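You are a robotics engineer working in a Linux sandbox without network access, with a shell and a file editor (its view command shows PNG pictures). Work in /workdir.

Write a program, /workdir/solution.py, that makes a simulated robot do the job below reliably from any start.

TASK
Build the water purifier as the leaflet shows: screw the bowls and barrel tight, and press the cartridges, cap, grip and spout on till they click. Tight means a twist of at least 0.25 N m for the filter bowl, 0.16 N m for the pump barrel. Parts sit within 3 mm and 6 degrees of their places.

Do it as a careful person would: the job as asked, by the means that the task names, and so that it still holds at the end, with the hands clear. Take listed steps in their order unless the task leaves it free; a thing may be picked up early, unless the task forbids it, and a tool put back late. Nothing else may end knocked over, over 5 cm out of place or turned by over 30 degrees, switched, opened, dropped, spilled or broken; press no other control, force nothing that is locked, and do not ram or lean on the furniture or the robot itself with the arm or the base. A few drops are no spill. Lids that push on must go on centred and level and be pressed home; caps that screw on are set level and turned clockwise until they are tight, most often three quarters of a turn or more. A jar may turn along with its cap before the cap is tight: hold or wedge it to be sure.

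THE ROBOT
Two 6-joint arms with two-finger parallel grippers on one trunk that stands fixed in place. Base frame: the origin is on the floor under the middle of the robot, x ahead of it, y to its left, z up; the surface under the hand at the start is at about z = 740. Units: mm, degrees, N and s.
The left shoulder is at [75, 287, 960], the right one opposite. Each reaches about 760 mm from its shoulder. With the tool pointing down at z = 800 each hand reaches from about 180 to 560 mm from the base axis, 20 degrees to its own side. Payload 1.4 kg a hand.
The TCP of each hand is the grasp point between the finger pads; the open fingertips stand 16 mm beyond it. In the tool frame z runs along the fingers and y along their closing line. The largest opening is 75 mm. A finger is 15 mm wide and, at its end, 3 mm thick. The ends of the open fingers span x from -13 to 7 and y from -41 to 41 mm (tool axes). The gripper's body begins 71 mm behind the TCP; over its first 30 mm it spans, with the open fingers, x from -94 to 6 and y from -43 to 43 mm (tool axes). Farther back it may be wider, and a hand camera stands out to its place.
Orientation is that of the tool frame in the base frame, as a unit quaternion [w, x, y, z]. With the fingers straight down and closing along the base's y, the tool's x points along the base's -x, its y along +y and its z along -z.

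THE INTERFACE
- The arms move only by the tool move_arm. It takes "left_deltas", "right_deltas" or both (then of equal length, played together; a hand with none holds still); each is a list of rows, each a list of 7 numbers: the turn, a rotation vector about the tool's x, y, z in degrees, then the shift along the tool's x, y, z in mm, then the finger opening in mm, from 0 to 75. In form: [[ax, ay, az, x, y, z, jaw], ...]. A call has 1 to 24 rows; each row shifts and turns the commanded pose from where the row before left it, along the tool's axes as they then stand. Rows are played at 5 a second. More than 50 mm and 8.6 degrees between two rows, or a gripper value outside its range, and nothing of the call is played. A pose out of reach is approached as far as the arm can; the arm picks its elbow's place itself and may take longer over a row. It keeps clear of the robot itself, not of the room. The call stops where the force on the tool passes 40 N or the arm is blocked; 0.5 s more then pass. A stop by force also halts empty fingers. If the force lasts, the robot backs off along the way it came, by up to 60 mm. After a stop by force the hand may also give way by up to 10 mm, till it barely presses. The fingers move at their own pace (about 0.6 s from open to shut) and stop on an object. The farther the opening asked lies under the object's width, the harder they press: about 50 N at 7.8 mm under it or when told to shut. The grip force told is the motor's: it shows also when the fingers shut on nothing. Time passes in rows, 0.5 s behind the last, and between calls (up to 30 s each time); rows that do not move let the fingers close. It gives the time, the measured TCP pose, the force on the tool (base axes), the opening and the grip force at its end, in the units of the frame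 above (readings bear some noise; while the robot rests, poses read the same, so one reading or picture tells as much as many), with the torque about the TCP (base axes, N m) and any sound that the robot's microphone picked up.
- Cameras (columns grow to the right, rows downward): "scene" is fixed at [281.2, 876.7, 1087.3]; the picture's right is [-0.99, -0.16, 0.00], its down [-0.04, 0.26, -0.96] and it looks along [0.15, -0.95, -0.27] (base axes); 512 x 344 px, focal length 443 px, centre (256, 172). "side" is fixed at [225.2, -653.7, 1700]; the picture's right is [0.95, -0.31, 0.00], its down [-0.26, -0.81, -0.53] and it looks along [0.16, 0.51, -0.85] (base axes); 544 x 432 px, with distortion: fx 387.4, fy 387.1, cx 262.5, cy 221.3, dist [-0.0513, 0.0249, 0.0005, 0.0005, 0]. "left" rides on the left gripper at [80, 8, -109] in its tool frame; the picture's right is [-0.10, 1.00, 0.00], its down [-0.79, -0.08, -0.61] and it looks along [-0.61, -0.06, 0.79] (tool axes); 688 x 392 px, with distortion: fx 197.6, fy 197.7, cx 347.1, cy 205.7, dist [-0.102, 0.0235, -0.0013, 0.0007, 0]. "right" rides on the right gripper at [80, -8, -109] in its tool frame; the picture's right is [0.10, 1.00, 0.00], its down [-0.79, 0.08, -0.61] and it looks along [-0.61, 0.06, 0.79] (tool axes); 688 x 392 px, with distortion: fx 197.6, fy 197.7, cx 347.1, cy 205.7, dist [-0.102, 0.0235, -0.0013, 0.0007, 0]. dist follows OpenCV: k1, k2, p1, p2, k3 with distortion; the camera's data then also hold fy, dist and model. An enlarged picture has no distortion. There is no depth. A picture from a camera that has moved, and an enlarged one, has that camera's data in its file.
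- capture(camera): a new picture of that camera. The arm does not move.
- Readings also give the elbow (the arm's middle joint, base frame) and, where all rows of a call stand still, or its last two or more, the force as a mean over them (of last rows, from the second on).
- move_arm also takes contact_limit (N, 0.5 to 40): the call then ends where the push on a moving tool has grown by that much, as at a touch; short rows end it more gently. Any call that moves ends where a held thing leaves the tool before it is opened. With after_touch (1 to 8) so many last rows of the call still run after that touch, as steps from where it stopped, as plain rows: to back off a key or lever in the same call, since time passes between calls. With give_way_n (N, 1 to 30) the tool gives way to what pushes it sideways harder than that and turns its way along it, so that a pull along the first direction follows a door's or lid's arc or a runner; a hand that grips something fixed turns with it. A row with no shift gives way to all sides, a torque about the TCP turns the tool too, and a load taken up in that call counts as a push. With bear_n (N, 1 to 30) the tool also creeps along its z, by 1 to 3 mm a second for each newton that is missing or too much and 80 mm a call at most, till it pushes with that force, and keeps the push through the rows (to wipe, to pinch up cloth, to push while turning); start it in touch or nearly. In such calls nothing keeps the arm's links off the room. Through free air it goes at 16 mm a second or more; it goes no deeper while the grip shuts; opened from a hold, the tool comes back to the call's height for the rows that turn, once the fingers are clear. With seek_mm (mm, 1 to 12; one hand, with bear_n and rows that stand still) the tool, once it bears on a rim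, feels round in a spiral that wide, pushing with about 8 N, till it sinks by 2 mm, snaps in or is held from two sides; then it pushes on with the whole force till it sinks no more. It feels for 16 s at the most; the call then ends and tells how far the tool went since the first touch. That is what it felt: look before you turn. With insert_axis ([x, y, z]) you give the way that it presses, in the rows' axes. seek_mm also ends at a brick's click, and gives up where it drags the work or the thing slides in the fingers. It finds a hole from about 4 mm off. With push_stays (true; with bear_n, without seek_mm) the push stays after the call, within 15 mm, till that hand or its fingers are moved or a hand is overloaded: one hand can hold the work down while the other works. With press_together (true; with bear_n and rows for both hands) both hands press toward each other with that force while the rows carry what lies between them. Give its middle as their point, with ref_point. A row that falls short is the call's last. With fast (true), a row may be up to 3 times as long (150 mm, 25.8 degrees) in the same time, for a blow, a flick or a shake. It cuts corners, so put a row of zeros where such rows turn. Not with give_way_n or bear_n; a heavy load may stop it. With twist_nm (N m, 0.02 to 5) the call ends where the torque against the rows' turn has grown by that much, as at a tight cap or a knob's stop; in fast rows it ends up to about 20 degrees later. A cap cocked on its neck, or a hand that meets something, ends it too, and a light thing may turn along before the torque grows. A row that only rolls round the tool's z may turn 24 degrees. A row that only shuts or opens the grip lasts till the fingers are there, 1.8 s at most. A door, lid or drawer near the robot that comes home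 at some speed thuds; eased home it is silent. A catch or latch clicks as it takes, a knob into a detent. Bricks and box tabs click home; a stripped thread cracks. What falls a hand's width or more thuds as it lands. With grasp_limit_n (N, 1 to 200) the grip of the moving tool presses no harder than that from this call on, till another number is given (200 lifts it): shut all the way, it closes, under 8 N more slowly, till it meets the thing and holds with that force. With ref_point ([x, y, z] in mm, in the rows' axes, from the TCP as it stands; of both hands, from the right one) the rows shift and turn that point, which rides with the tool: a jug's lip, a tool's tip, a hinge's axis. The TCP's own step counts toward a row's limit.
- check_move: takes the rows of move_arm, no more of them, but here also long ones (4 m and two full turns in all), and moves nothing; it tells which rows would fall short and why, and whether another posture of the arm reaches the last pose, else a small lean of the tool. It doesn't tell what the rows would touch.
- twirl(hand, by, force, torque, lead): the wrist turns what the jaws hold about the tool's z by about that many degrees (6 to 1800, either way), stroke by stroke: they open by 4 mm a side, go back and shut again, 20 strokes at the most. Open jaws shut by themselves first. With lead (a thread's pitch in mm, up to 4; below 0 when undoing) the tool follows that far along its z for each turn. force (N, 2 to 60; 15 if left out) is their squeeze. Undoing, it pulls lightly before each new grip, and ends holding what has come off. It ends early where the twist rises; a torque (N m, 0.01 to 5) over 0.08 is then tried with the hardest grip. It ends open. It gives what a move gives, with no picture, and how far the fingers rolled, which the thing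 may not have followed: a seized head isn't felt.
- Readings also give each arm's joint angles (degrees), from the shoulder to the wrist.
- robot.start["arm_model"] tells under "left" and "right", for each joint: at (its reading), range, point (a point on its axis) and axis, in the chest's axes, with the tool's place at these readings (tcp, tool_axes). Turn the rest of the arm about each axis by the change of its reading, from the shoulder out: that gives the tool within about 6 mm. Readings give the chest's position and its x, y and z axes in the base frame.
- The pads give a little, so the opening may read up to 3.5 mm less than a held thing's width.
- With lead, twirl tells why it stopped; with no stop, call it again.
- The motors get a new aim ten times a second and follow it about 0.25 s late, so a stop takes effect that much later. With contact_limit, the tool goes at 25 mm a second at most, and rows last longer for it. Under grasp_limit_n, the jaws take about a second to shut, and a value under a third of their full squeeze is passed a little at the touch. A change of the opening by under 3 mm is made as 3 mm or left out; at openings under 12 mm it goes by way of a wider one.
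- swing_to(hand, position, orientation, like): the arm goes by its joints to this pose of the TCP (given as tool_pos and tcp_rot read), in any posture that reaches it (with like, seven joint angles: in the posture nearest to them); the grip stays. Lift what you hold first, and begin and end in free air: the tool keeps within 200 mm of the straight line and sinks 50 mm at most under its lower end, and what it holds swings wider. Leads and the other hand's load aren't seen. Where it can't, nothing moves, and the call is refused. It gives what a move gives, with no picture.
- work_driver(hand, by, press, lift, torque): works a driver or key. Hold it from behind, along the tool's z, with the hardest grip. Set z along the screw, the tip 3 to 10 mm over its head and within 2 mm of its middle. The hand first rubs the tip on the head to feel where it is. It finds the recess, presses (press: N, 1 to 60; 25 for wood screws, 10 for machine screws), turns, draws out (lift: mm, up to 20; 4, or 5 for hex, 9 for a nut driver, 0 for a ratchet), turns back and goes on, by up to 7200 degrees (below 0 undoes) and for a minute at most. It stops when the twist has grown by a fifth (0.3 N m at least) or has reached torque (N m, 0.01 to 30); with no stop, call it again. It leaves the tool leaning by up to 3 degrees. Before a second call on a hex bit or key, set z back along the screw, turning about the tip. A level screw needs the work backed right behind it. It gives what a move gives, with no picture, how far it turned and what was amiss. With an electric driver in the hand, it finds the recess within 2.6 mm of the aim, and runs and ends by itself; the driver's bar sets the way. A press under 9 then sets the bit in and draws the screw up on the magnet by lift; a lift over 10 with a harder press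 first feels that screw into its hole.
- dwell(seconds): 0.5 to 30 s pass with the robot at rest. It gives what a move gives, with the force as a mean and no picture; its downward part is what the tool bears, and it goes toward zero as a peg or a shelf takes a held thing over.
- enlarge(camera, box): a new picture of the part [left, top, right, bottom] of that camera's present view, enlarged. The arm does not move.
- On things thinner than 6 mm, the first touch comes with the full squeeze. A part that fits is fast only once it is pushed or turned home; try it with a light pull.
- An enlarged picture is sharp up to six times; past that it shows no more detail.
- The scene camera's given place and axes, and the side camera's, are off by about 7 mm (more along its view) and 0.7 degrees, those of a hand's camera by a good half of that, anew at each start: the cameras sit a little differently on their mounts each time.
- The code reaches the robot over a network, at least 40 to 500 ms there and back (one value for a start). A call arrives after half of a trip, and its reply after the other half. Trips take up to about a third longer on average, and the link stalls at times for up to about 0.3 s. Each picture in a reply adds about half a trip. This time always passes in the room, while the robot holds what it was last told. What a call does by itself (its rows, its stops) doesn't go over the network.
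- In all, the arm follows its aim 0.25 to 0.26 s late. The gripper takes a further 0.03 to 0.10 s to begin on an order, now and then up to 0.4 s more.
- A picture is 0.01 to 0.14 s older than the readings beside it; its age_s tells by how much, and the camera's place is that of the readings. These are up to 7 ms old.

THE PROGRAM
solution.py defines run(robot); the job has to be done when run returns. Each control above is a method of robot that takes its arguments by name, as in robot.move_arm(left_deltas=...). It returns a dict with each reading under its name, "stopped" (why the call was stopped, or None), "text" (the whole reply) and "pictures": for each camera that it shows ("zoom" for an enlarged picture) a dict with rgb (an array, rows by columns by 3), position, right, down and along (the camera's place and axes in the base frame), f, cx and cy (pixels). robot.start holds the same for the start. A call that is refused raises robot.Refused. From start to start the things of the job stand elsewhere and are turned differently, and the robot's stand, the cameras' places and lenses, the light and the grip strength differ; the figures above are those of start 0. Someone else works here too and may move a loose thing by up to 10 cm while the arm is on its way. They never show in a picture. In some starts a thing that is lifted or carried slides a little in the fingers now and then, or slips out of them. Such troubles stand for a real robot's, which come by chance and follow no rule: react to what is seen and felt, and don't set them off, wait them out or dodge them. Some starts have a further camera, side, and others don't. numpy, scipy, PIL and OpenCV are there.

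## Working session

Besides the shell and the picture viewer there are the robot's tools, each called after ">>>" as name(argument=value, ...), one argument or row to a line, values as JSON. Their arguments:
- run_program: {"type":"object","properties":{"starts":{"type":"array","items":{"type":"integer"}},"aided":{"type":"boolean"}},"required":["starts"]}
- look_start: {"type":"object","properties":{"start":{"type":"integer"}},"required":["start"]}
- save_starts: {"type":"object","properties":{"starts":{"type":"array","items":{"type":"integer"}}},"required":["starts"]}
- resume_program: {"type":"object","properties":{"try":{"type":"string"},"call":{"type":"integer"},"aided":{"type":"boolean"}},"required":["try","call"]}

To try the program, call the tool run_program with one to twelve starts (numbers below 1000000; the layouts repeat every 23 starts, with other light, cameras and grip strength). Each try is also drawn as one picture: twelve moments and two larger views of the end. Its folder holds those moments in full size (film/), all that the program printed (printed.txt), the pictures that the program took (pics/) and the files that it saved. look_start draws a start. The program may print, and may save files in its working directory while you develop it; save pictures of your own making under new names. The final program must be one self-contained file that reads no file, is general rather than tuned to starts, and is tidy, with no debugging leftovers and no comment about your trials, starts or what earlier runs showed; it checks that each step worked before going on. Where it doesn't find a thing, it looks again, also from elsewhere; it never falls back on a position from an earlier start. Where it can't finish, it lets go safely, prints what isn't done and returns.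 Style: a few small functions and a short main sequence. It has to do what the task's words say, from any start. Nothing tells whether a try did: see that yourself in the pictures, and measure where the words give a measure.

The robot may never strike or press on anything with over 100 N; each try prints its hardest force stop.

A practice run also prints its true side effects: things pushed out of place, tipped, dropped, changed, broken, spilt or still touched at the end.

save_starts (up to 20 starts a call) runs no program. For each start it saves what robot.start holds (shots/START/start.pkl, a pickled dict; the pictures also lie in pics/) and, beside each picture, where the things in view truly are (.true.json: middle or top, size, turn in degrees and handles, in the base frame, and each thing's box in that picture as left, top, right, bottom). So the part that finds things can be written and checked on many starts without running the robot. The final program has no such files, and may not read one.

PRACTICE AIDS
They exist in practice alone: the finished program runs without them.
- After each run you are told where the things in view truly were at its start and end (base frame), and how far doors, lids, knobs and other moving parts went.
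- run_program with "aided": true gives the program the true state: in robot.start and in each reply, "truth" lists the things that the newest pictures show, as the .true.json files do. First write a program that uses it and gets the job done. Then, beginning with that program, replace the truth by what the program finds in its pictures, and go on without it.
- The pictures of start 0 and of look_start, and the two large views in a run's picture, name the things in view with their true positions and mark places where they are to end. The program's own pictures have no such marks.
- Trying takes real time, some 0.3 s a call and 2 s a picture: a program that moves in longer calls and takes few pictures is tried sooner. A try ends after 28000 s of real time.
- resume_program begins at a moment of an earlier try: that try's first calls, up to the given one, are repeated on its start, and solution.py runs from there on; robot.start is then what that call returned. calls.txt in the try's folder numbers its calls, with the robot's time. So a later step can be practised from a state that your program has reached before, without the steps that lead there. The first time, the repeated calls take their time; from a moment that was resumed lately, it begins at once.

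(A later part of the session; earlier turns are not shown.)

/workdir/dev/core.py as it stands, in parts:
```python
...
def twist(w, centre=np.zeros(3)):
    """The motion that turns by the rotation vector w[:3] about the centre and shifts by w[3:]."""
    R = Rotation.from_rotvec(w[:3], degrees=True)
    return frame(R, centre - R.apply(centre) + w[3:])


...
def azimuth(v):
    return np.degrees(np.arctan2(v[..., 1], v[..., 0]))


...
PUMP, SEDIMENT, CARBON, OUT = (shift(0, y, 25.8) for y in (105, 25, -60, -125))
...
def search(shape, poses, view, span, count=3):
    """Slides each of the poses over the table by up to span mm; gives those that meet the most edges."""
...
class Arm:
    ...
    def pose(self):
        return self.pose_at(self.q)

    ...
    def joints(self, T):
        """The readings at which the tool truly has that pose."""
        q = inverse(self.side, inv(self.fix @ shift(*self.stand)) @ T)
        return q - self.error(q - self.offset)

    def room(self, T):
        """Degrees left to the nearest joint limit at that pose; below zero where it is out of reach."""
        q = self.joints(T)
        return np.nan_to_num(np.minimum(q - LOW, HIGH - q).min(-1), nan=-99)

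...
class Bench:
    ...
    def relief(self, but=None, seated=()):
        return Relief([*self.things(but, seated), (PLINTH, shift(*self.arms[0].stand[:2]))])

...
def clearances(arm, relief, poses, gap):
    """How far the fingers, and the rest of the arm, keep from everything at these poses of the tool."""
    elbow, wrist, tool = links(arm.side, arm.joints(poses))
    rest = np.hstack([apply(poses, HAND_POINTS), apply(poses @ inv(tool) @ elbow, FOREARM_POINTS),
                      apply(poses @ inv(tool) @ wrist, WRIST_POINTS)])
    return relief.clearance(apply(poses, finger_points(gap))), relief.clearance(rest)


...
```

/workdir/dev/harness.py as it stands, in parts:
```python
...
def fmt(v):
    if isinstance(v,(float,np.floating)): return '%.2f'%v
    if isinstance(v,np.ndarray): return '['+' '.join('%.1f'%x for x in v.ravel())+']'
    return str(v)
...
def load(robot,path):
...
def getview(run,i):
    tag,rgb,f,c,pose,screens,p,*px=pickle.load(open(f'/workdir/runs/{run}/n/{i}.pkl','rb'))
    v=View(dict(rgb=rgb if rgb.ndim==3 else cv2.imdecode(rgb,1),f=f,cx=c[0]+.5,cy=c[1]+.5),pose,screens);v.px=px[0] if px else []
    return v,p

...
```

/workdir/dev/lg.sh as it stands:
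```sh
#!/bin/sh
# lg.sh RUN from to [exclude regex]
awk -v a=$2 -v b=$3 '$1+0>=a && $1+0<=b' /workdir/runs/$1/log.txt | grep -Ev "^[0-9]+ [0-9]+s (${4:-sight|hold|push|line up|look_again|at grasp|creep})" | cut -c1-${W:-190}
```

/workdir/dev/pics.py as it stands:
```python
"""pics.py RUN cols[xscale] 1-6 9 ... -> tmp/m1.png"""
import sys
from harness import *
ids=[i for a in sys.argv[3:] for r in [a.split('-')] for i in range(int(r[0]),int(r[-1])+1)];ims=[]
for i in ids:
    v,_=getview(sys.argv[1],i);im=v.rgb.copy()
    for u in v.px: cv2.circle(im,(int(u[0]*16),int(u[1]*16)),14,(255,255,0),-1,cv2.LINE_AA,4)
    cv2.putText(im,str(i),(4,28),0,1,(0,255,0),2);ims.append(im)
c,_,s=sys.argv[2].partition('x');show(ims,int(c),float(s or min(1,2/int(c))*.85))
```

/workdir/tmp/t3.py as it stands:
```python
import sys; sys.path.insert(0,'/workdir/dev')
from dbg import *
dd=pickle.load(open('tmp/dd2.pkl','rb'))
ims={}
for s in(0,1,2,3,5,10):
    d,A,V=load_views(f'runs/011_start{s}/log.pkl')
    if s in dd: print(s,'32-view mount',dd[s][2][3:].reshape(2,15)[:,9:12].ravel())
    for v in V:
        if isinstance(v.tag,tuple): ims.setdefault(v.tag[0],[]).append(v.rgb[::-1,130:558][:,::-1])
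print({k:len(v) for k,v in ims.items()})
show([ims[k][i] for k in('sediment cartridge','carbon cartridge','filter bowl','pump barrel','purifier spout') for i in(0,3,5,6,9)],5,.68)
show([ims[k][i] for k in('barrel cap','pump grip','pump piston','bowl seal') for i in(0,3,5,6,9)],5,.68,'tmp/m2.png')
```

```bash
cd /workdir; cat > dev/screws.py <<'E'
import sys,re,glob
for d in sorted(glob.glob('/workdir/runs/%s_start*'%sys.argv[1])):
    cur=None;out=[]
    for l in open(d+'/log.txt'):
        if '===' in l:
            if cur: print(d.split('_')[-1],cur,' '.join(out))
            cur=l.split('===')[1].strip();out=[]
            if cur not in('bowl','barrel'): cur=None
        elif cur:
            if ' entered' in l: out=['in %s'%re.search(r'off=\[(.*?)\]',l)[1].split()[-1]];tot=0
            if ' stroke' in l:
                a,b=map(float,re.search(r'start=(\S+) end=(\S+)',l).groups());out.append('%d'%(a-b))
            if ' ! stopped=stopped' in l: out.append('!')
            if ' creep' in l: out.append('c'+re.search(r'tz=(\S+)',l)[1].replace('0.','.'))
            if ' placed' in l: out.append('Z%s(%s)'%(re.search(r'off=\[(.*?)\]',l)[1].split()[-1],re.search(r'met=(\S+)',l)[1]))
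E
python3 dev/screws.py 049
```

```text
start10 bowl in 9.7 97 149 149 150 149 149 150 ! 83 c.04 c.23 c.45 c.29 c.54 c.74 Z1.1(0.75)
start10 bowl in 9.1 104 159 160 160 159 158 159 ! 13 c-.10 c.21 c.19 c.48 c.61 Z0.7(0.75)
start10 barrel in 6.0 18 41 41 41 41 41 41 41 41 42 41 41 41 41 41 41 41 41 41 41 41 41 40 42 41 ! 26 c-.21 c.16 c.29 c.30 c.27 c.32 c.37 Z-0.2(0.68)
start11 bowl in 10.0 44 97 98 98 97 98 97 97 98 98 97 ! 76 c-.06 c.09 c.19 c.45 c.66 Z1.4(0.82)
start11 bowl in 9.8 133 153 153 152 153 153 ! 129 c.06 c.31 c.08 c.11 c.29 c.07 c-.03 c-.02 ! 46 c.06 c.10 c.27 c.39 c.81 Z0.9(0.81)
start11 barrel in 5.4 27 100 99 99 100 100 100 99 100 100 99 ! 65 c.08 c.19 c.28 c.29 c.29 c.34 Z0.7(0.65)
start13 bowl in 11.0 108 143 144 144 144 144 145 ! 106 c-.12 c.20 c.19 c.42 c.67 Z0.9(0.79)
start13 bowl in 10.3 150 157 157 157 157 157 ! 142 c.06 c.49 c.91 Z1.4(0.77)
start13 barrel in 6.2 31 34 35 35 35 35 35 35 35 35 35 35 34 36 35 35 35 35 35 35 35 35 35 35 35 35 35 34 35 34 ! 12 c.05 c.07 c.20 c.34 c.31 Z-0.1(0.68)
start23 bowl in 9.7 51 132 131 131 131 131 131 131 ! 107 c.24 c.22 c.41 c.47 c.70 Z2.3(0.66)
start23 bowl in 9.5 99 144 144 144 144 144 144 ! 107 c-.07 c.17 c.28 c.64 c.80 Z1.3(0.72)
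start23 barrel in 6.5 92 136 135 Z4.4(0.80) Z4.6(0.78) Z4.9(0.78) 98 107 107 107 107 107 ! 51 c.10 c.28 c.31 c.32 Z0.4(0.77)
start3 bowl in 9.8 39 156 156 156 155 156 156 ! 108 c.09 c.23 c.40 c.61 Z1.6(0.71)
start3 bowl in 6.3 137 159 159 159 158 158 ! 149 c.14 c.23 c.37 c.30 c.47 c.73 Z2.1(0.67)
start3 barrel in 6.3 50 97 97 97 97 98 97 97 98 97 97 ! 51 c.12 c.30 c.47 Z0.6(0.74)
start30 bowl in 10.2 78 125 124 124 125 125 125 125 ! 124 c.22 c.49 c.42 c.55 Z0.7(0.81)
start30 bowl in 9.8 84 156 156 156 156 156 156 ! 54 c.17 c.19 c.36 c.45 c.66 Z0.6(0.79)
start30 barrel in 6.2 63 102 102 102 102 102 102 102 102 102 ! 76 c-.09 c.03 c.33 c.30 Z-0.3(0.70)
start31 bowl in 9.9 52 119 119 118 119 119 119 119 120 ! 70 c-.15 c-.02 c.38 c.28 c.52 c.73 Z0.7(0.72)
start31 bowl in 10.0 101 147 147 146 147 147 147 ! 97 c-.23 c.07 c.33 c.53 c.79 Z1.5(0.66)
start31 barrel in 5.1 72 104 105 104 105 104 104 104 104 104 ! 54 c.18 c.22 c.24 c.29 c.30 c.36 Z0.5(0.75)
start35 bowl in 9.2 114 147 147 146 146 146 146 ! 80 c.02 c.03 c.30 c.59 c.61 Z0.9(0.78)
start35 bowl in 10.5 115 167 167 167 167 166 ! 134 c-.19 c.10 c.41 c.30 c.50 c.39 c.62 Z1.2(0.76)
start35 barrel in 5.6 26 133 134 134 134 134 134 134 ! 101 c-.13 c.06 c.15 c.32 c.35 Z0.1(0.75)
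start37 bowl in 3.6 122 135 135 135 134 135 135 135 ! 11 c.00 c-.06 c.01 c.34 c.37 c.28 c.69 Z13.5(0.28) Z0.1(0.70) Z0.2(0.62) Z0.8(0.63) ! 1 c.02 c.19 c.37 c.43 c.56 Z0.7(0.63)
start37 bowl in 9.4 134 146 147 146 147 ! 136 c.10 c.12 c1.29 Z2.4(0.58)
start37 barrel in 6.7 87 154 154 153 154 154 154 ! 79 c.02 c.13 c.26 c.25 c.32 c.31 Z-0.5(0.60)
start48 bowl in 9.8 10 105 105 105 105 105 105 106 105 106 106 ! 9 c-.05 c.18 c.37 c.54 c.61 Z1.4(0.68)
start48 bowl in 9.0 59 110 109 110 110 110 110 110 111 111 ! 31 c.05 c.33 c.44 c.47 c.59 Z0.4(0.81)
start48 barrel in 7.2 38 93 92 93 92 93 93 92 93 93 92 92 c.12 c.27 c.30 c.25 c.31 c.26 c.26 c.24 ! 10 c-.01 c.24 c.33 c.31 Z0.3(0.70)
start5 bowl in 9.5 44 113 114 114 114 114 114 114 115 115 ! 6 c.50 c.51 Z0.7(0.73)
start5 bowl in 10.0 117 172 172 173 173 173 ! 97 c.00 c.20 c.39 c.46 c.69 Z0.9(0.76)
start5 barrel in 5.5 63 132 133 133 133 132 132 132 ! 72 c.09 c.25 c.29 c.33 Z-0.5(0.74)
```

```bash
cd /workdir; W=200 sh dev/lg.sh 049_start50 115 250 "sight" | head -60;  W=200 sh dev/lg.sh 049_start31 0 260 "sight|push|line up|hold" | grep -B3 -A12 RETRY
```

```text
115 239s === seal 
115 239s grasp part=seal cost=11.77 arm=left hold=3 askew=0 gap=19.40 tilt=35.00
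118 252s look_again #5 score=0.93 mark=1 off=[-0.3 -0.1 0.0 1.8 0.9 2.1]
121 255s look_again #6 score=0.92 mark=1 off=[0.0 0.0 -0.0 -2.7 -1.7 -0.3]
122 257s at grasp off=[0.2 -0.6 -0.4 -4.5 0.3 -3.6] stopped=None
123 260s gripped gap=3.60 width=5.40
125 262s hold #7 met=0.91 off=[0.3 0.1 -0.2 -0.9 0.0 -2.5] slid=[0.1 0.6 0.1 3.7 0.1 1.2]
128 269s hold #8 met=0.91 off=[0.0 0.0 -0.0 -0.0 -0.0 -0.0] slid=[0.1 0.7 0.1 3.7 0.1 1.2]
128 269s line up off=[-0.7 0.1 -0.4 -1.2 0.6 7.4]
130 272s hold #10 met=0.93 off=[0.1 -0.0 -0.1 0.0 0.0 -0.1] slid=[0.2 0.6 0.1 3.8 0.2 1.1]
130 272s line up off=[0.2 -0.1 -0.2 -0.2 -0.3 -0.9]
133 276s seal #13 met=0.89 at=[0.6 -0.3 14.5] tilt=12.69 az=-29.36
136 286s line up off=[0.2 -0.2 -0.2 0.6 0.3 2.6]
138 289s line up off=[-0.3 0.1 -0.1 -1.1 0.1 0.3]
140 291s line up off=[-0.1 0.2 0.1 0.3 -0.1 1.0]
141 293s push F=0 left=21.73 at=[0.3 0.2 0.0 -0.0 0.2] read=[1.0 -0.4 0.6]
142 294s push F=2.40 left=15.08 at=[0.5 0.8 0.3 -2.8 1.8] read=[-1.0 -0.2 1.6]
143 295s push F=0.00 left=12.42 at=[0.5 0.6 0.2 -1.1 0.9] read=[3.8 -1.4 0.7]
144 297s push F=0.00 left=11.62 at=[0.5 0.6 0.2 -1.4 1.1] read=[0.1 0.3 1.5]
145 298s push F=2.72 left=8.04 at=[0.7 0.4 0.2 -1.9 1.3] read=[-4.3 1.9 2.9]
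146 299s push F=1.00 left=8.05 at=[0.8 0.5 0.2 -1.6 1.1] read=[1.1 0.5 4.9]
147 300s push F=5.00 left=5.49 at=[0.9 0.5 0.2 -2.4 1.6] read=[-5.1 3.0 5.4]
148 302s push F=4.90 left=5.41 at=[0.7 0.5 0.2 -1.4 1.1] read=[1.6 -0.1 7.2]
149 303s push F=8.78 left=4.77 at=[0.6 0.4 0.2 -1.4 1.4] read=[-0.3 1.7 9.4]
150 304s push F=11.76 left=4.11 at=[0.7 0.3 0.2 -1.0 1.1] read=[0.0 0.1 15.3]
151 305s push F=14.70 left=3.73 at=[0.8 0.4 0.3 -1.1 1.5] read=[-4.7 2.1 15.8]
152 306s push F=18.10 left=3.56 at=[0.9 0.4 0.3 -1.2 1.3] read=[-2.7 1.8 18.8]
153 307s push F=20.00 left=3.08 at=[0.9 0.3 0.4 -0.1 2.7] read=[-1.4 1.2 21.4]
156 311s seal #18 met=0.91 at=[0.7 -0.4 13.3] tilt=17.46 az=-21.24
156 311s RETRY why=the seal has hooked on the top of its boss
156 311s grasp part=seal cost=26.56 arm=left hold=4 askew=0 gap=67.00 tilt=25.00
158 320s look_again #19 score=0.81 mark=1 off=[-0.0 -0.1 -0.2 1.0 -0.0 0.5]
161 323s look_again #20 score=0.75 mark=1 off=[-0.0 -0.0 -0.4 0.3 0.7 -0.5]
162 325s at grasp off=[-0.1 0.5 0.1 0.9 -1.6 -1.0] stopped=None
163 327s gripped gap=51.60 width=53.00
164 330s ! stopped=stopped in row 6 (left hand): the held thing left the tool; the commanded pose is now the measured one sound=['stopped in row 6 (left hand): the held thing left the tool; the comman
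164 330s RETRY why=the left arm was stopped: stopped in row 6 (left hand): the held thing left the tool; the commanded pose is now the measured one
165 335s RETRY why=the seal slipped out of the fingers
241 469s RETRY why=not to be found: seal
173 385s at grasp off=[0.1 0.5 -0.2 4.4 -1.5 -0.2] stopped=None
174 388s gripped gap=5.20 width=5.40
184 404s seal #15 met=0.89 at=[0.8 -1.0 13.0] tilt=23.07 az=-82.06
184 404s RETRY why=the seal has hooked on the top of its boss
184 404s grasp part=seal cost=16.05 arm=right hold=3 askew=0 gap=12.40 tilt=25.00
186 412s look_again #16 score=0.83 mark=1 off=[-0.0 -0.0 -0.4 1.2 -1.5 0.5]
189 416s look_again #17 score=0.82 mark=1 off=[0.0 0.0 -0.2 -0.7 0.6 0.0]
190 418s at grasp off=[-0.1 -0.1 -0.3 0.5 0.7 -1.1] stopped=None
191 420s gripped gap=4.40 width=5.40
203 439s seal #26 met=0.95 at=[-0.1 -0.2 16.2] tilt=9.48 az=-86.17
225 473s ! stopped=stopped in row 4 (right hand): the held thing left the tool; the commanded pose is now the measured one sound=['stopped in row 4 (right hand): the held thing left the tool; the comm
227 475s seal #32 met=0.88 at=[-0.4 -0.1 8.2] tilt=12.30 az=39.10
254 515s seal #39 met=0.86 at=[-0.7 0.5 8.2] tilt=12.25 az=40.26
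```

```bash
cd /workdir; W=170 sh dev/lg.sh 049_start13 100 150 "sight|push|line up" | head -30; echo; W=170 sh dev/lg.sh 049_start13 660 900 "sight|push|line up" | head -30; echo;  W=170 sh dev/lg.sh 049_start13 1144 1300 "sight|push|line up" | head -50
```

```text
100 198s at grasp off=[0.9 -0.3 -0.3 -1.2 -5.9 -6.3] stopped=None
101 199s gripped gap=52.50 width=54
103 201s hold #3 met=0.73 off=[-1.4 -0.6 -2.1 -0.4 3.4 -0.1] slid=[-2.3 -0.3 -1.7 1.3 -0.8 6.8]
106 212s hold #4 met=0.76 off=[0.2 -1.4 0.2 -2.4 -0.1 1.8] slid=[-2.1 -1.6 -1.5 0.5 -0.4 10.4]
112 221s set down off=[0.3 -1.0 -0.7 1.3 -3.1 1.3]
114 224s grasp part=grip cost=18.49 arm=right hold=1 askew=0 gap=56 tilt=58.00
117 239s look_again #5 score=0.47 mark=1 off=[-0.1 0.1 0.0 11.5 -3.2 3.2]
120 242s look_again #6 score=0.36 mark=1 off=[-0.1 0.1 0.0 2.3 2.0 2.3]
120 242s RETRY why=the right arm cannot reach there
120 242s rake cost=8.97 arm=right q=[26.0 87.7 35.9 -6.1 3.7 -63.2] tip=[26.5 12.5 2.2] tilt=65.00 way=50.00
122 249s look_again #7 score=0.55 mark=1 off=[0.2 -0.2 0.0 -1.2 0.1 -2.7]
129 262s raked by=[-39.4 -21.0 -1.8]
129 262s grasp part=grip cost=16.57 arm=right hold=0 askew=0 gap=56 tilt=54.00
131 267s look_again #8 score=0.59 mark=1 off=[0.0 -0.1 0.0 0.6 -0.2 1.3]
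134 270s look_again #9 score=0.50 mark=1 off=[0.0 0.0 0.0 -1.2 4.1 -0.7]
135 272s at grasp off=[-0.1 -0.0 -0.1 0.0 0.6 -1.7] stopped=None
136 274s gripped gap=41.00 width=42
138 276s hold #10 met=0.70 off=[0.2 -0.2 -0.3 -0.9 -0.1 -1.7] slid=[0.3 -0.2 -0.2 -0.8 0.1 -0.1]
140 281s hold #11 met=0.64 off=[-0.0 0.1 0.0 0.0 0.0 -0.0] slid=[0.3 -0.2 -0.2 -0.8 0.1 -0.1]
145 289s set down off=[-0.1 -0.5 -0.1 1.4 0.5 1.7]
147 293s === seal 
147 293s grasp part=seal cost=11.55 arm=right hold=3 askew=0 gap=19.40 tilt=25.00
149 302s look_again #12 score=0.91 mark=1 off=[-0.3 -0.2 0.1 2.4 -2.5 1.3]

660 1268s hold #154 met=0.80 off=[-0.1 -0.4 0.2 -0.3 0.3 0.3] slid=[-0.4 -0.3 -0.1 1.3 -0.1 1.5]
668 1277s hold #156 met=0.78 off=[-0.1 -0.4 0.2 -0.3 0.3 0.2] slid=[-0.4 -0.3 -0.1 1.2 -0.1 1.4]
668 1277s entered off=[0.2 0.1 0.1 0.7 0.2 8.8] mouth=14
670 1281s stroke start=-0.00 end=-33.23 tz=0.07 f=[-5.8 1.1 0.8] droop=16.31 off=[1.3 1.0 0.0 -4.2 4.2 -0.2]
676 1293s RETRY why=the barrel slipped out of the fingers
679 1298s placed #159 met=0.11 off=[-0.0 -0.1 0.0 0.0 0.0 -2.1]
682 1308s placed #161 met=0.18 off=[-0.1 -0.1 0.0 0.0 0.1 5.5]
859 1586s grasp part=barrel cost=21.38 arm=left hold=3 askew=0 gap=46.50 tilt=-105.00
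862 1602s look_again #162 score=0.23 mark=0.00 off=[0.0 -0.0 -15.3 12.0 -20.8 -0.1]
862 1602s grasp part=barrel cost=22.37 arm=left hold=3 askew=0 gap=46.50 tilt=-105.00
864 1606s look_again #163 score=0.19 mark=0.15 off=[-0.0 0.0 -17.6 -15.0 -9.2 -0.1]
874 1619s grasp part=barrel cost=14.57 arm=right hold=0 askew=0 gap=46.50 tilt=-65.00
876 1632s look_again #164 score=0.65 mark=1.37 off=[0.3 -0.0 0.1 -0.3 1.1 0.1]
879 1636s look_again #165 score=0.57 mark=1.20 off=[-0.1 0.0 0.1 -0.4 -0.2 -0.6]
880 1638s at grasp off=[0.6 -0.4 0.3 -5.4 -1.0 -14.5] stopped=None
880 1638s RETRY why=the hand does not get down to the barrel
880 1638s grasp part=barrel cost=15.06 arm=right hold=2 askew=0 gap=46.50 tilt=-45.00
882 1642s look_again #166 score=0.58 mark=1.41 off=[-0.1 0.0 -0.1 0.5 -0.4 -0.1]
885 1646s look_again #167 score=0.50 mark=1.31 off=[-0.1 0.0 -0.1 0.6 -0.8 0.2]
886 1648s at grasp off=[0.2 -1.2 -0.7 -4.3 -1.4 -1.3] stopped=None
887 1650s gripped gap=31.00 width=32.50
889 1652s hold #168 met=0.78 off=[-0.5 -0.2 -0.5 -0.3 0.6 0.3] slid=[-0.7 1.0 0.2 4.2 -0.1 1.6]
891 1658s hold #169 met=0.72 off=[-0.5 -0.2 -0.5 -0.3 0.5 0.4] slid=[-0.7 1.0 0.2 4.2 -0.2 1.7]
896 1664s set down off=[0.2 -0.9 -0.1 3.3 0.9 2.1]
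898 1668s grasp part=barrel cost=7.25 arm=right hold=0 askew=0 gap=46.50 tilt=35.00

1144 2092s placed #180 met=0.68 off=[-0.1 -0.8 -41.1 0.3 0.1 -0.1]
1144 2092s checkpoint done6 
1144 2092s === piston 
1144 2092s grasp part=piston cost=8.18 arm=left hold=0 askew=0 gap=21.80 tilt=35.00
1147 2102s look_again #181 score=0.83 mark=1 off=[0.0 -0.0 0.0 -7.6 2.3 -0.4]
1150 2105s look_again #182 score=0.78 mark=1 off=[0.1 -0.0 0.0 0.8 -0.3 -1.3]
1151 2107s at grasp off=[-0.4 0.2 -0.1 3.2 2.4 1.5] stopped=None
1152 2108s gripped gap=7.00 width=7.80
1154 2110s hold #183 met=0.77 off=[-0.2 -1.3 0.1 4.1 0.3 14.0] slid=[0.2 -1.5 0.2 3.2 -0.1 11.1]
1154 2110s RETRY why=the piston is held so that it can go nowhere
1157 2119s hold #184 met=0.60 off=[0.0 -0.2 -0.0 -0.2 0.0 0.1] slid=[0.2 -1.7 0.2 3.2 -0.1 11.0]
1164 2129s set down off=[0.0 0.9 0.3 0.8 -2.1 -2.2]
1173 2143s rake cost=4.65 arm=left q=[6.6 39.0 108.6 2.2 -1.4 2.8] tip=[28.7 3.7 -1.7] tilt=30.00 way=50.00
1175 2150s look_again #185 score=0.84 mark=1 off=[-0.0 0.0 -0.2 -6.7 -13.3 -0.7]
1175 2150s rake cost=4.65 arm=left q=[5.0 37.7 111.1 1.0 -1.4 2.8] tip=[28.6 2.8 -1.0] tilt=30.00 way=50.00
1177 2154s look_again #186 score=0.74 mark=1 off=[-0.2 0.1 -0.7 4.7 0.6 -2.5]
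1177 2154s rake cost=4.65 arm=left q=[5.0 38.4 109.6 1.7 -1.4 2.8] tip=[28.7 2.8 1.5] tilt=30.00 way=50.00
1179 2159s look_again #187 score=0.78 mark=1 off=[-0.1 0.1 0.1 -0.2 -0.5 -1.5]
1185 2170s raked by=[-17.1 18.7 4.1]
1185 2170s rake cost=4.66 arm=left q=[7.7 36.2 113.9 -0.4 -1.4 2.8] tip=[28.8 4.2 -1.1] tilt=30.00 way=50.00
1187 2177s look_again #188 score=0.85 mark=1 off=[-0.0 0.0 0.1 -6.1 -9.4 -0.7]
1187 2177s rake cost=4.66 arm=left q=[6.6 35.1 116.1 -1.4 -1.4 2.8] tip=[28.7 3.6 -0.4] tilt=30.00 way=50.00
1189 2182s look_again #189 score=0.84 mark=1 off=[0.0 -0.0 -0.3 0.5 -2.0 0.1]
1195 2193s raked by=[-28.4 9.2 0.7]
1195 2193s rake cost=4.68 arm=left q=[8.2 31.4 123.1 -4.7 -1.4 2.8] tip=[29.8 4.6 -1.2] tilt=30.00 way=50.00
1197 2200s look_again #190 score=0.82 mark=1 off=[-0.1 0.1 -0.0 2.0 0.8 -0.9]
1224 2250s raked by=[-10.5 16.6 1.1]
1224 2250s rake cost=4.68 arm=left q=[11.0 32.7 120.6 -3.5 -1.4 2.8] tip=[43.8 9.0 -1.4] tilt=30.00 way=50.00
1227 2261s look_again #191 score=0.91 mark=1 off=[-0.0 0.0 -0.3 -10.5 -7.2 -0.0]
1227 2261s rake cost=4.69 arm=left q=[10.2 31.0 123.8 -5.0 -1.4 2.8] tip=[43.9 8.4 -1.3] tilt=30.00 way=50.00
1229 2265s look_again #192 score=0.80 mark=1 off=[-0.1 0.1 -0.1 3.3 0.5 -1.4]
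1259 2323s raked by=[-3.4 13.3 1.9]
1259 2323s rake cost=4.59 arm=left q=[13.1 35.9 113.3 0.9 -6.1 -5.3] tip=[72.7 30.9 1.7] tilt=30.00 way=50.00
1261 2331s look_again #193 score=0.88 mark=1 off=[-0.0 0.0 0.4 -10.8 -5.4 -1.3]
1261 2331s rake cost=4.66 arm=left q=[11.9 34.9 116.3 -1.5 -1.4 2.8] tip=[78.6 17.5 -0.5] tilt=30.00 way=50.00
1263 2335s look_again #194 score=0.90 mark=1 off=[0.0 -0.0 -0.4 1.5 -1.7 -0.0]
1289 2386s raked by=[7.5 7.3 0.8]
1289 2386s RETRY why=the piston could not be got hold of
1289 2386s rake cost=4.65 arm=left q=[13.1 35.7 113.8 0.6 -6.1 -5.3] tip=[72.6 31.0 1.7] tilt=30.00 way=50.00
1292 2397s look_again #195 score=0.87 mark=1 off=[0.0 -0.0 -0.1 -10.6 -6.4 -0.8]
1292 2397s rake cost=4.67 arm=left q=[11.8 34.7 116.8 -1.7 -1.4 2.8] tip=[78.6 17.4 -0.5] tilt=30.00 way=50.00
1294 2401s look_again #196 score=0.89 mark=1 off=[-0.0 0.0 -0.1 1.5 0.2 -0.4]
```

```bash
cd /workdir; for s in 48 23 35 11; do echo "== $s"; grep -Ev "^[0-9]+ [0-9]+s (sight|push|at grasp)" runs/049_start$s/log.txt | grep -B4 -A3 RETRY | cut -c1-150; done
```

```text
== 48
467 866s look_again #101 score=0.72 mark=1.82 off=[0.0 0.0 -0.6 2.9 -4.8 -1.0]
470 869s look_again #102 score=0.70 mark=1.86 off=[0.1 0.1 0.0 0.6 0.1 0.3]
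472 873s gripped gap=53.10 width=54
473 875s ! stopped=stopped in row 6 (right hand): the held thing left the tool; the commanded pose is now the measured one sound=['stopped in row 6 (r
473 875s RETRY why=the bowl slipped out of the fingers
478 878s grasp part=bowl cost=13.18 arm=right hold=0 askew=0 gap=68 tilt=-35.00
480 886s look_again #103 score=0.71 mark=1.78 off=[0.1 0.1 -0.3 3.2 -0.8 -0.9]
483 889s look_again #104 score=0.72 mark=0.47 off=[0.0 0.0 0.0 1.7 -1.0 0.5]
== 23
237 406s look_again #51 score=0.52 mark=1.32 off=[0.1 0.0 -0.2 0.9 -1.1 0.2]
239 409s gripped gap=31.80 width=32.50
241 411s hold #52 met=0.72 off=[1.0 0.3 1.4 -1.5 -2.1 0.6] slid=[0.5 0.2 1.4 -4.7 0.0 -0.6]
242 417s ! stopped=stopped in row 20 (right hand): the held thing left the tool; the commanded pose is now the measured one sound=['stopped in row 20 
242 417s RETRY why=the sediment cartridge slipped out of the fingers
246 424s grasp part=sediment cartridge cost=7.25 arm=left hold=0 askew=0 gap=46.50 tilt=35.00
249 436s look_again #53 score=0.42 mark=1.15 off=[-0.6 0.0 0.3 -0.6 -2.5 -0.1]
252 438s look_again #54 score=0.39 mark=1.28 off=[-0.3 -0.1 0.3 -0.3 0.4 0.2]
--
375 607s look_again #98 score=0.87 mark=1.83 off=[-0.1 0.0 0.2 -0.0 0.5 -0.4]
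377 610s gripped gap=52.80 width=54
379 612s hold #99 met=0.93 off=[-0.4 0.1 1.4 1.7 2.2 -1.5] slid=[-0.2 -0.1 1.4 3.5 0.0 -3.2]
381 623s ! stopped=stopped in row 15 (right hand): the held thing left the tool; the commanded pose is now the measured one sound=['stopped in row 15 
381 623s RETRY why=the bowl slipped out of the fingers
388 634s grasp part=bowl cost=17.47 arm=left hold=3 askew=0 gap=68 tilt=85.00
390 642s look_again #100 score=0.80 mark=1.30 off=[-0.2 0.3 0.1 0.9 1.8 -0.7]
393 645s look_again #101 score=0.79 mark=0.83 off=[-0.0 0.0 -0.0 -0.0 0.3 0.3]
--
684 1219s entered off=[0.1 -0.1 0.7 -0.2 0.2 6.5] mouth=14
686 1226s stroke start=-0.00 end=-92.29 tz=0.09 f=[-3.1 -0.5 -0.4] droop=4.87 off=[0.8 -0.5 -0.0 -1.5 -0.8 -0.2]
695 1248s stroke start=44.83 end=-91.84 tz=0.03 f=[-6.0 4.1 4.0] droop=-0.24 off=[0.7 0.2 0.0 -2.2 3.9 0.8]
704 1271s stroke start=44.58 end=-91.06 tz=-0.03 f=[-3.2 7.1 7.1] droop=-8.10 off=[0.5 1.1 0.0 -3.2 9.8 -1.9]
710 1284s RETRY why=the barrel slipped out of the fingers
713 1290s placed #154 met=0.80 off=[-0.0 0.2 -0.0 -0.1 -0.0 4.4]
713 1290s grasp part=barrel cost=5.74 arm=left hold=0 askew=0 gap=46.50 tilt=35.00
715 1292s placed #156 met=0.78 off=[-0.2 0.2 0.0 -0.6 0.0 4.6]
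== 35
483 747s look_again #90 score=0.60 mark=1.41 off=[-0.0 0.0 -0.2 0.4 -0.5 -0.7]
485 750s gripped gap=53.20 width=54
487 752s hold #91 met=0.56 off=[-0.0 0.1 0.0 -0.2 0.2 0.1] slid=[-0.3 -0.4 0.1 -2.2 0.3 -0.6]
488 756s ! stopped=stopped in row 9 (right hand): the held thing left the tool; the commanded pose is now the measured one sound=['stopped in row 9 (r
488 756s RETRY why=the bowl slipped out of the fingers
493 760s grasp part=bowl cost=9.06 arm=right hold=0 askew=0 gap=68 tilt=54.00
495 770s look_again #92 score=0.87 mark=1.71 off=[-0.1 0.1 -0.2 1.9 -0.8 -1.8]
498 772s look_again #93 score=0.89 mark=1.63 off=[-0.0 0.0 0.1 0.5 -0.3 -0.4]
--
737 1247s look_again #134 score=0.62 mark=1.46 off=[0.0 0.0 0.5 1.2 2.0 2.1]
740 1249s look_again #135 score=0.56 mark=1.40 off=[0.3 0.1 -0.4 1.5 -1.0 0.4]
742 1252s gripped gap=31.20 width=32.50
743 1254s ! stopped=stopped in row 6 (right hand): the held thing left the tool; the commanded pose is now the measured one sound=['stopped in row 6 (
743 1254s RETRY why=the barrel slipped out of the fingers
756 1264s grasp part=barrel cost=13.37 arm=right hold=0 askew=0 gap=46.50 tilt=75.00
758 1274s look_again #136 score=0.62 mark=1.62 off=[0.1 0.0 -0.1 2.2 -2.7 0.9]
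761 1276s look_again #137 score=0.57 mark=1.87 off=[0.2 0.1 -0.0 -0.4 0.9 0.3]
== 11
897 1966s hold #208 met=0.54 off=[-0.3 2.2 0.8 -0.9 0.8 -0.4] slid=[0.4 -0.5 3.7 -2.1 1.1 2.8]
897 1966s line up off=[0.9 -0.6 -0.2 13.3 3.5 19.7]
899 1973s hold #210 met=0.44 off=[0.4 -7.7 -0.6 23.1 0.2 17.7] slid=[0.5 -8.1 3.1 24.6 1.8 17.1]
899 1973s line up off=[-3.5 -3.7 0.0 -5.3 -13.7 -43.0]
899 1973s RETRY why=the hand could not be lined up
902 1985s hold #212 met=0.10 off=[0.0 -0.0 -0.0 -0.1 0.1 -0.1] slid=[0.5 -8.2 3.0 24.5 1.9 17.0]
907 1998s set down off=[0.2 0.6 1.1 -8.7 -0.9 2.5]
912 2006s grasp part=spout cost=20.83 arm=right hold=1 askew=0 gap=34.00 tilt=58.00
```

```bash
cd /workdir; W=150 sh dev/lg.sh 049_start13 613 680 "sight|hold|look_again" | tail -28; grep -h "heard" runs/049_start*/log.txt | grep -o "heard[^']*" | sort | uniq -c; cd dev; python3 pics.py 049_start13 2 154,156,157,159
```

```text
620 1194s at grasp off=[-0.1 -0.2 -0.3 -0.2 0.2 0.4] stopped=None
621 1195s gripped gap=31.40 width=32.50
627 1207s push F=0 left=7.82 at=[0.1 0.1 -0.1 -1.7 0.1] read=[-0.2 -1.2 0.6]
628 1208s push F=0.00 left=3.93 at=[0.2 0.3 -0.2 -2.8 -0.2] read=[-0.2 -0.5 0.0]
629 1210s push F=0.00 left=2.29 at=[0.1 0.2 -0.1 -2.5 0.3] read=[-1.2 -2.0 1.9]
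630 1211s push F=0.86 left=1.60 at=[0.5 0.2 -0.2 -2.3 0.5] read=[-0.3 -1.4 4.9]
631 1212s push F=1.00 left=1.57 at=[0.6 0.2 -0.2 -2.0 0.9] read=[-0.2 -1.4 5.1]
632 1213s set down off=[0.4 -0.9 -0.1 2.7 1.8 3.1]
634 1217s grasp part=barrel cost=13.18 arm=left hold=1 askew=0 gap=46.50 tilt=54.00
641 1233s at grasp off=[0.3 -0.1 0.3 -1.1 -0.6 -1.7] stopped=None
642 1234s gripped gap=30.70 width=32.50
648 1249s line up off=[0.3 0.9 -0.3 -2.4 1.2 -1.3]
650 1252s line up off=[-0.2 -0.5 -0.3 1.3 -3.7 -2.6]
652 1255s line up off=[-0.5 -0.1 0.1 1.5 -3.2 -1.2]
654 1258s line up off=[0.1 -0.1 -0.3 -0.3 3.1 0.5]
656 1262s line up off=[0.0 0.1 0.2 0.4 -3.4 -2.3]
658 1265s line up off=[-0.2 0.3 -0.2 0.8 -3.4 -2.2]
660 1268s line up off=[0.0 0.0 -0.0 0.7 -0.4 -2.2]
661 1270s push F=0 left=17.69 at=[0.0 0.0 -0.1 0.5 -0.6] read=[-1.1 1.1 -0.3]
662 1271s push F=2.42 left=10.39 at=[0.8 1.0 0.1 -3.3 2.4] read=[-0.8 0.8 1.2]
663 1272s push F=0.00 left=11.95 at=[0.2 0.1 0.1 0.8 -0.2] read=[-1.1 0.0 -0.3]
664 1273s push F=2.50 left=10.11 at=[0.3 0.1 0.2 1.2 0.8] read=[-0.1 -0.5 1.6]
665 1274s push F=3.16 left=10.08 at=[0.3 0.1 0.1 0.9 0.0] read=[-0.6 -0.4 5.5]
666 1275s push F=5.00 left=10.12 at=[0.3 0.1 0.2 0.9 -0.5] read=[-0.5 0.7 6.0]
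668 1277s entered off=[0.2 0.1 0.1 0.7 0.2 8.8] mouth=14
670 1281s stroke start=-0.00 end=-33.23 tz=0.07 f=[-5.8 1.1 0.8] droop=16.31 off=[1.3 1.0 0.0 -4.2 4.2 -0.2]
676 1293s RETRY why=the barrel slipped out of the fingers
679 1298s placed #159 met=0.11 off=[-0.0 -0.1 0.0 0.0 0.0 -2.1]
     52 heard: snapTraceback (most recent call last):
  File "/workdir/dev/pics.py", line 4, in <module>
    ids=[i for a in sys.argv[3:] for r in [a.split('-')] for i in range(int(r[0]),int(r[-1])+1)];ims=[]
                                                                        ~~~^^^^^^
ValueError: invalid literal for int() with base 10: '154,156,157,159'
```

```bash
cd /workdir/dev; python3 pics.py 049_start13 2 154 156 157 159; sed -n '668,678p' ../runs/049_start13/calls.txt | cut -c1-250; ls ../runs/049_start13 ../runs/049_start13/film
```

```text
668 1276.9 s enlarge
669 1278.8 s move_arm
670 1281.1 s move_arm
671 1282.4 s move_arm
672 1283.6 s move_arm
673 1285.2 s move_arm
674 1290.7 s move_arm
675 1291.9 s move_arm
676 1293.2 s move_arm
677 1294.4 s move_arm
678 1298.5 s move_arm
../runs/049_start13:
calls.txt
done0.ck
done1.ck
done2.ck
done3.ck
done4.ck
done5.ck
done6.ck
film
film.png
log.txt
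n
pics
printed.txt
ready.ck
solution.py

../runs/049_start13/film:
00_0s.png
01_85s.png
02_251s.png
03_501s.png
04_863s.png
05_1190s.png
06_1813s.png
07_2477s.png
08_3048s.png
09_3561s.png
10_4379s.png
11_5104s.png
```

View /workdir/tmp/m1.png

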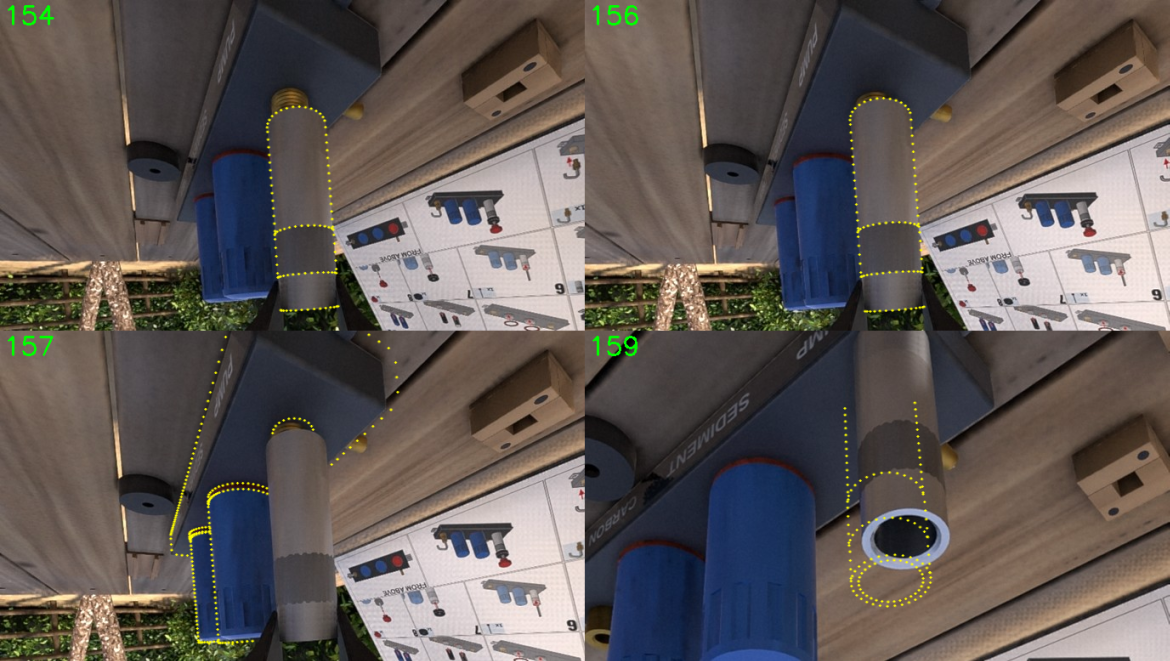

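```bash
cd /workdir; W=150 sh dev/lg.sh 049_start23 640 730 "push|line up|look_again" | tail -32; for s in 3 5 10 11 13 30 31 35 37 48; do echo -n "$s: "; grep " stroke" runs/049_start$s/log.txt | sed 's/.*droop=\([^ ]*\) off=\[\(.*\)\]/\1 \2/' | awk '{d=sqrt($5*$5+$6*$6); if(d>m)m=d; if($1>a)a=$1; if($1<b)b=$1} END{print "maxoff",m,"droop",b,a}'; done
```

```text
643 1155s gripped gap=31.40 width=32.50
645 1157s hold #140 met=0.60 off=[0.1 0.3 -0.2 -1.8 0.2 -0.9] slid=[0.0 0.3 -0.2 -1.1 -0.2 -1.1]
647 1162s hold #141 met=0.57 off=[0.0 0.4 -0.2 -1.8 0.1 -0.8] slid=[0.0 0.5 -0.2 -0.9 -0.2 -1.2]
653 1170s set down off=[-0.0 -0.2 -0.2 -1.4 -0.5 -2.2]
655 1173s grasp part=barrel cost=13.20 arm=left hold=1 askew=0 gap=46.50 tilt=54.00
662 1189s at grasp off=[-0.1 0.2 0.1 0.3 -0.4 -0.6] stopped=None
663 1190s gripped gap=30.80 width=32.50
665 1192s hold #144 met=0.69 off=[-0.3 -0.4 0.4 1.4 0.9 -2.3] slid=[-0.3 -0.5 0.4 1.5 -0.1 -2.1]
670 1204s hold #145 met=0.81 off=[-0.0 -0.1 0.0 -0.1 0.0 0.1] slid=[-0.3 -0.7 0.4 1.6 -0.1 -2.3]
670 1204s sight #146 met=0.69 off=[0.2 -0.0 0.1 0.5 -0.0 -0.5]
672 1206s hold #147 met=0.81 off=[-0.0 -0.1 0.0 -0.1 -0.0 0.1] slid=[-0.3 -0.6 0.4 1.6 -0.1 -2.1]
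672 1206s sight #148 met=0.63 off=[-0.1 0.1 -0.0 -0.1 -0.1 0.3]
674 1209s hold #149 met=0.82 off=[-0.0 -0.1 0.0 -0.0 -0.0 0.1] slid=[-0.3 -0.6 0.4 1.6 -0.2 -2.2]
674 1209s sight #150 met=0.70 off=[0.0 -0.1 0.0 -0.1 0.4 -0.1]
684 1219s hold #151 met=0.84 off=[0.1 0.3 -0.1 0.4 -0.2 -0.3] slid=[-0.2 -0.2 0.3 1.6 -0.1 -2.0]
684 1219s sight #152 met=0.63 off=[0.0 0.2 -0.0 -0.2 -0.1 0.3]
684 1219s entered off=[0.1 -0.1 0.7 -0.2 0.2 6.5] mouth=14
686 1226s stroke start=-0.00 end=-92.29 tz=0.09 f=[-3.1 -0.5 -0.4] droop=4.87 off=[0.8 -0.5 -0.0 -1.5 -0.8 -0.2]
695 1248s stroke start=44.83 end=-91.84 tz=0.03 f=[-6.0 4.1 4.0] droop=-0.24 off=[0.7 0.2 0.0 -2.2 3.9 0.8]
704 1271s stroke start=44.58 end=-91.06 tz=-0.03 f=[-3.2 7.1 7.1] droop=-8.10 off=[0.5 1.1 0.0 -3.2 9.8 -1.9]
710 1284s RETRY why=the barrel slipped out of the fingers
713 1290s sight #153 met=0.57 off=[0.0 0.0 0.2 0.1 2.3 -0.1]
713 1290s placed #154 met=0.80 off=[-0.0 0.2 -0.0 -0.1 -0.0 4.4]
713 1290s grasp part=barrel cost=5.74 arm=left hold=0 askew=0 gap=46.50 tilt=35.00
715 1292s sight #155 met=0.62 off=[0.2 0.1 0.1 1.7 2.1 -0.7]
715 1292s placed #156 met=0.78 off=[-0.2 0.2 0.0 -0.6 0.0 4.6]
718 1296s sight #157 met=0.62 off=[-0.1 0.0 -0.0 -0.0 0.1 -0.4]
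718 1296s placed #158 met=0.78 off=[0.1 0.3 0.0 -0.6 0.2 4.9]
719 1298s at grasp off=[-0.1 0.0 0.0 1.5 -1.0 -0.5] stopped=None
720 1299s gripped gap=31.20 width=32.50
722 1305s stroke start=-0.00 end=-98.40 tz=0.08 f=[-4.9 1.8 2.9] droop=-2.63 off=[-0.5 0.0 0.0 -2.2 -2.7 -0.9]
729 1324s stroke start=9.37 end=-98.33 tz=0.03 f=[-5.2 2.8 1.0] droop=0.60 off=[0.7 -0.1 0.0 -2.0 0.2 -4.1]
3: maxoff 4.80416 droop -0.62 8.79
5: maxoff 4.2107 droop -2.24 9.79
10: maxoff 5.30377 droop -1.12 6.46
11: maxoff 3.8833 droop -5.25 7.22
13: maxoff 7.34302 droop -0.21 16.31
30: maxoff 4.40114 droop -1.51 15.94
31: maxoff 7.42428 droop -0.79 15.06
35: maxoff 5.0774 droop -3.95 9.11
37: maxoff 7.78781 droop -4.60 8.64
48: maxoff 7.39797 droop -2.04 15.74
```

```bash
cd /workdir/dev; cat > /tmp/t.py <<'E'
from harness import *
for run,ck,hp,sp in (('049_start23','done5',151,152),('049_start13','done5',156,157)):
    B=load(None,run+'/'+ck);arm=B.arms[0]
    hold=getview(run,hp)[1];v,seen=getview(run,sp);tool=inv(seen)@v.pose@inv(arm.mount)
    arm.fix=np.eye(4);part=B.parts[6];part.pose=None
    print(run,'tool',fmt(tool[:3,3]),'az of -z',azimuth(-tool[:3,2]),'shoulder',arm.shoulder)
    for a in (-90,-45,-30,0,15,30,45,51):
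        T=twist([0,0,a,0,0,0],PUMP[:3,3])@tool
        print(a,fmt(arm.joints(T)),[fmt(c) for c in clearances(arm,B.relief(),T[None],75)] if arm.room(T)>-90 else '')
    print([(p.name,fmt(p.middle)) for p in B.parts[7:]])
E
python3 /tmp/t.py 2>&1 || PYTHONPATH=. python3 /tmp/t.py; python3 pics.py 049_start23 2 152 154
```

```text
Traceback (most recent call last):
  File "/tmp/t.py", line 1, in <module>
    from harness import *
ModuleNotFoundError: No module named 'harness'Traceback (most recent call last):
  File "/tmp/t.py", line 1, in <module>
    from harness import *
  File "/workdir/dev/harness.py", line 2, in <module>
    from dbg import *
  File "/workdir/dev/dbg.py", line 1, in <module>
    from core import *
  File "/workdir/dev/core.py", line 11, in <module>
    import cv2
ModuleNotFoundError: No module named 'cv2'
```

View /workdir/tmp/m1.png

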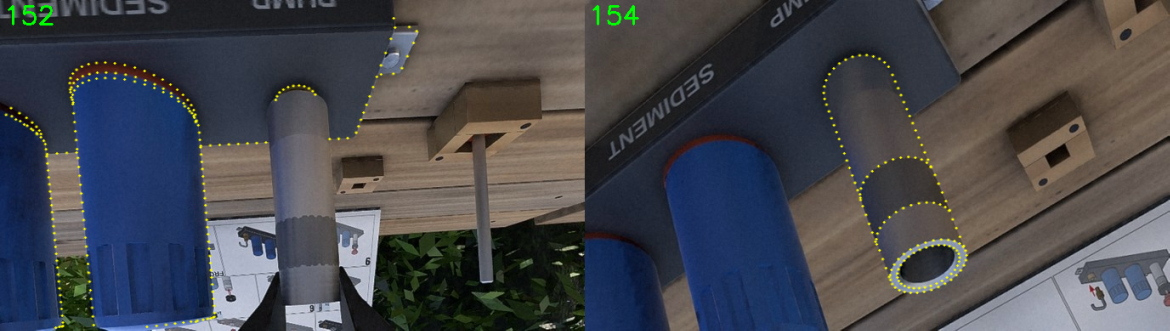

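```bash
cd /workdir/dev; cp /tmp/t.py t3.py; python3 t3.py
```

```text
049_start23 tool [-7.0 104.4 128.0] az of -z -174.4870975170421 shoulder [-448.69  324.13  221.7 ]
-90 [-13.2 39.8 86.0 29.9 52.4 59.1] ['[16.0]', '[16.0]']
-45 [-21.8 25.3 115.9 -14.1 16.6 9.8] ['[16.0]', '[16.0]']
-30 [-26.2 24.6 117.4 -16.2 1.0 -1.9] ['[10.0]', '[16.0]']
0 [-34.3 28.4 109.2 -4.4 -28.7 -27.1] ['[6.0]', '[16.0]']
15 [-37.0 33.5 98.7 11.3 -40.5 -43.8] ['[-1.7]', '[15.6]']
30 [-38.6 41.7 82.2 35.4 -48.5 -65.4] ['[-1.7]', '[11.6]']
45 [-39.1 55.4 56.6 67.5 -51.3 -90.5] ['[3.0]', '[11.5]']
51 [-39.1 63.6 41.1 82.8 -50.9 -100.5] ['[3.0]', '[11.5]']
[('piston', '[48.7 238.1 66.7]'), ('cap', '[-133.8 382.5 7.8]'), ('grip', '[-99.7 208.0 14.6]'), ('spout', '[-166.1 -358.2 7.7]')]
049_start13 tool [-4.6 112.9 132.2] az of -z 124.60497336586567 shoulder [-452.42  432.73  221.19]
-90 [-26.2 nan nan nan 42.8 136.6] 
-45 [-24.8 58.6 49.4 53.9 49.9 70.2] ['[16.0]', '[2.0]']
-30 [-26.1 45.7 75.2 24.6 42.6 48.5] ['[16.0]', '[16.0]']
0 [-31.5 35.2 97.2 -3.7 18.1 17.9] ['[16.0]', '[16.0]']
15 [-35.3 33.6 100.6 -8.0 3.2 6.1] ['[16.0]', '[16.0]']
30 [-39.2 33.9 99.9 -7.0 -11.9 -5.3] ['[10.0]', '[16.0]']
45 [-42.8 36.3 94.9 -0.5 -26.4 -17.6] ['[10.0]', '[16.0]']
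51 [-44.0 37.9 91.6 3.8 -31.8 -23.1] ['[10.0]', '[16.0]']
[('piston', '[53.1 238.8 66.2]'), ('cap', '[-68.5 -32.8 7.0]'), ('grip', '[-73.9 222.2 15.5]'), ('spout', '[-170.2 40.2 7.4]')]
```

```bash
cd /workdir; cat > dev/seals.py <<'E'
import sys,re,glob,numpy as np
for d in sorted(glob.glob('/workdir/runs/%s_start*'%sys.argv[1])):
    cur=None;out=[]
    for l in open(d+'/log.txt'):
        if '===' in l or 'END' in l:
            if cur: print(d.split('_')[-1],' '.join(out))
            cur='=== seal' in l;out=[];dev=[]
        elif cur:
            if ' push ' in l: dev.append(np.hypot(*map(float,re.search(r'at=\[(.*?)\]',l)[1].split()[3:])))
            if 'RETRY' in l: out.append('R')
            if ' seal #' in l:
                if dev: out.append('<%.1f>'%max(dev[:5]))
                dev=[];out.append('z%s/t%.0f'%(re.search(r'at=\[(.*?)\]',l)[1].split()[-1],float(re.search(r'tilt=(\S+)',l)[1])))
E
python3 dev/seals.py 049; for s in 3 5 10 11 13 23 30 31 35 37 48; do grep -E " grasp part| entered|===" runs/049_start$s/log.txt | grep -B1 entered | grep -E "part=(bowl|barrel)" | sed 's/.*part=\([a-z]*\).*arm=\(.\).*hold=\(.\).*tilt=\(..\).*/\1 \2\3 \4;/' | tr '\n' ' '; echo $s; done
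```

```text
start10 z17.5/t0 <1.6> z11.5/t12 <0.7> z2.6/t0
start10 z16.4/t1 <1.5> z2.6/t1
start11 z16.3/t0 <0.8> z10.0/t14 <1.2> z2.8/t1
start11 z15.4/t0 <0.8> z2.6/t0
start13 z14.9/t10 <1.3> z3.3/t0
start13 z17.0/t1 <1.7> z2.4/t1
start23 z17.0/t5 <1.2> z2.2/t0
start23 z16.3/t1 <1.7> z3.7/t1 <3.2> z6.7/t0 <6.8> z2.2/t0
start3 z14.3/t0 <0.9> z2.8/t0
start3 z18.0/t0 <0.6> z9.7/t11 <2.6> z2.6/t0
start30 z16.4/t6 <2.5> z3.8/t0 <5.9> z1.4/t0
start30 z17.2/t0 <1.2> z10.7/t14 <2.2> z3.0/t1
start31 z13.0/t23 R z16.2/t9 <1.6> z8.2/t12 <6.0> z8.2/t12 <6.5> z8.3/t12 <2.3> z2.5/t0
start31 z18.6/t0 <0.8> z11.9/t14 <2.2> z4.2/t0 <2.7> z1.8/t1
start35 z17.4/t0 <1.4> z10.8/t15 <2.4> z2.4/t0
start35 z15.1/t11 <0.7> z2.3/t0
start37 z18.0/t0 <1.8> z11.8/t15 <1.8> z2.1/t1
start37 z16.3/t6 <1.5> z1.5/t0
start48 z16.0/t0 <1.4> z2.6/t0
start48 z16.6/t0 <1.0> z2.2/t0
start5 z16.9/t6 <1.3> z2.4/t0
start5 z18.2/t1 <0.8> z11.8/t17 <2.8> z12.3/t16 <2.6> z12.3/t16 <3.7> z12.3/t16 <2.4> z2.8/t1
start50 z14.5/t13 <3.3> z13.3/t17 R R R R R R R R R R
bowl l0 54; bowl l0 35; barrel l0 35; 3
bowl l0 54; bowl r0 35; barrel l0 35; 5
bowl r0 35; bowl r0 35; barrel r0 35; 10
bowl l0 54; bowl r0 54; barrel l1 54; 11
bowl r0 35; bowl r0 35; barrel l1 54; barrel r0 35; 13
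bowl l0 54; bowl r0 54; barrel l1 54; 23
bowl r0 35; bowl r0 35; barrel l0 35; 30
bowl r0 35; bowl r0 54; barrel l0 35; 31
bowl r0 54; bowl r0 35; barrel r0 35; 35
bowl r0 54; bowl r0 54; barrel l0 35; 37
bowl r0 54; bowl r0 35; barrel l1 54; 48
```

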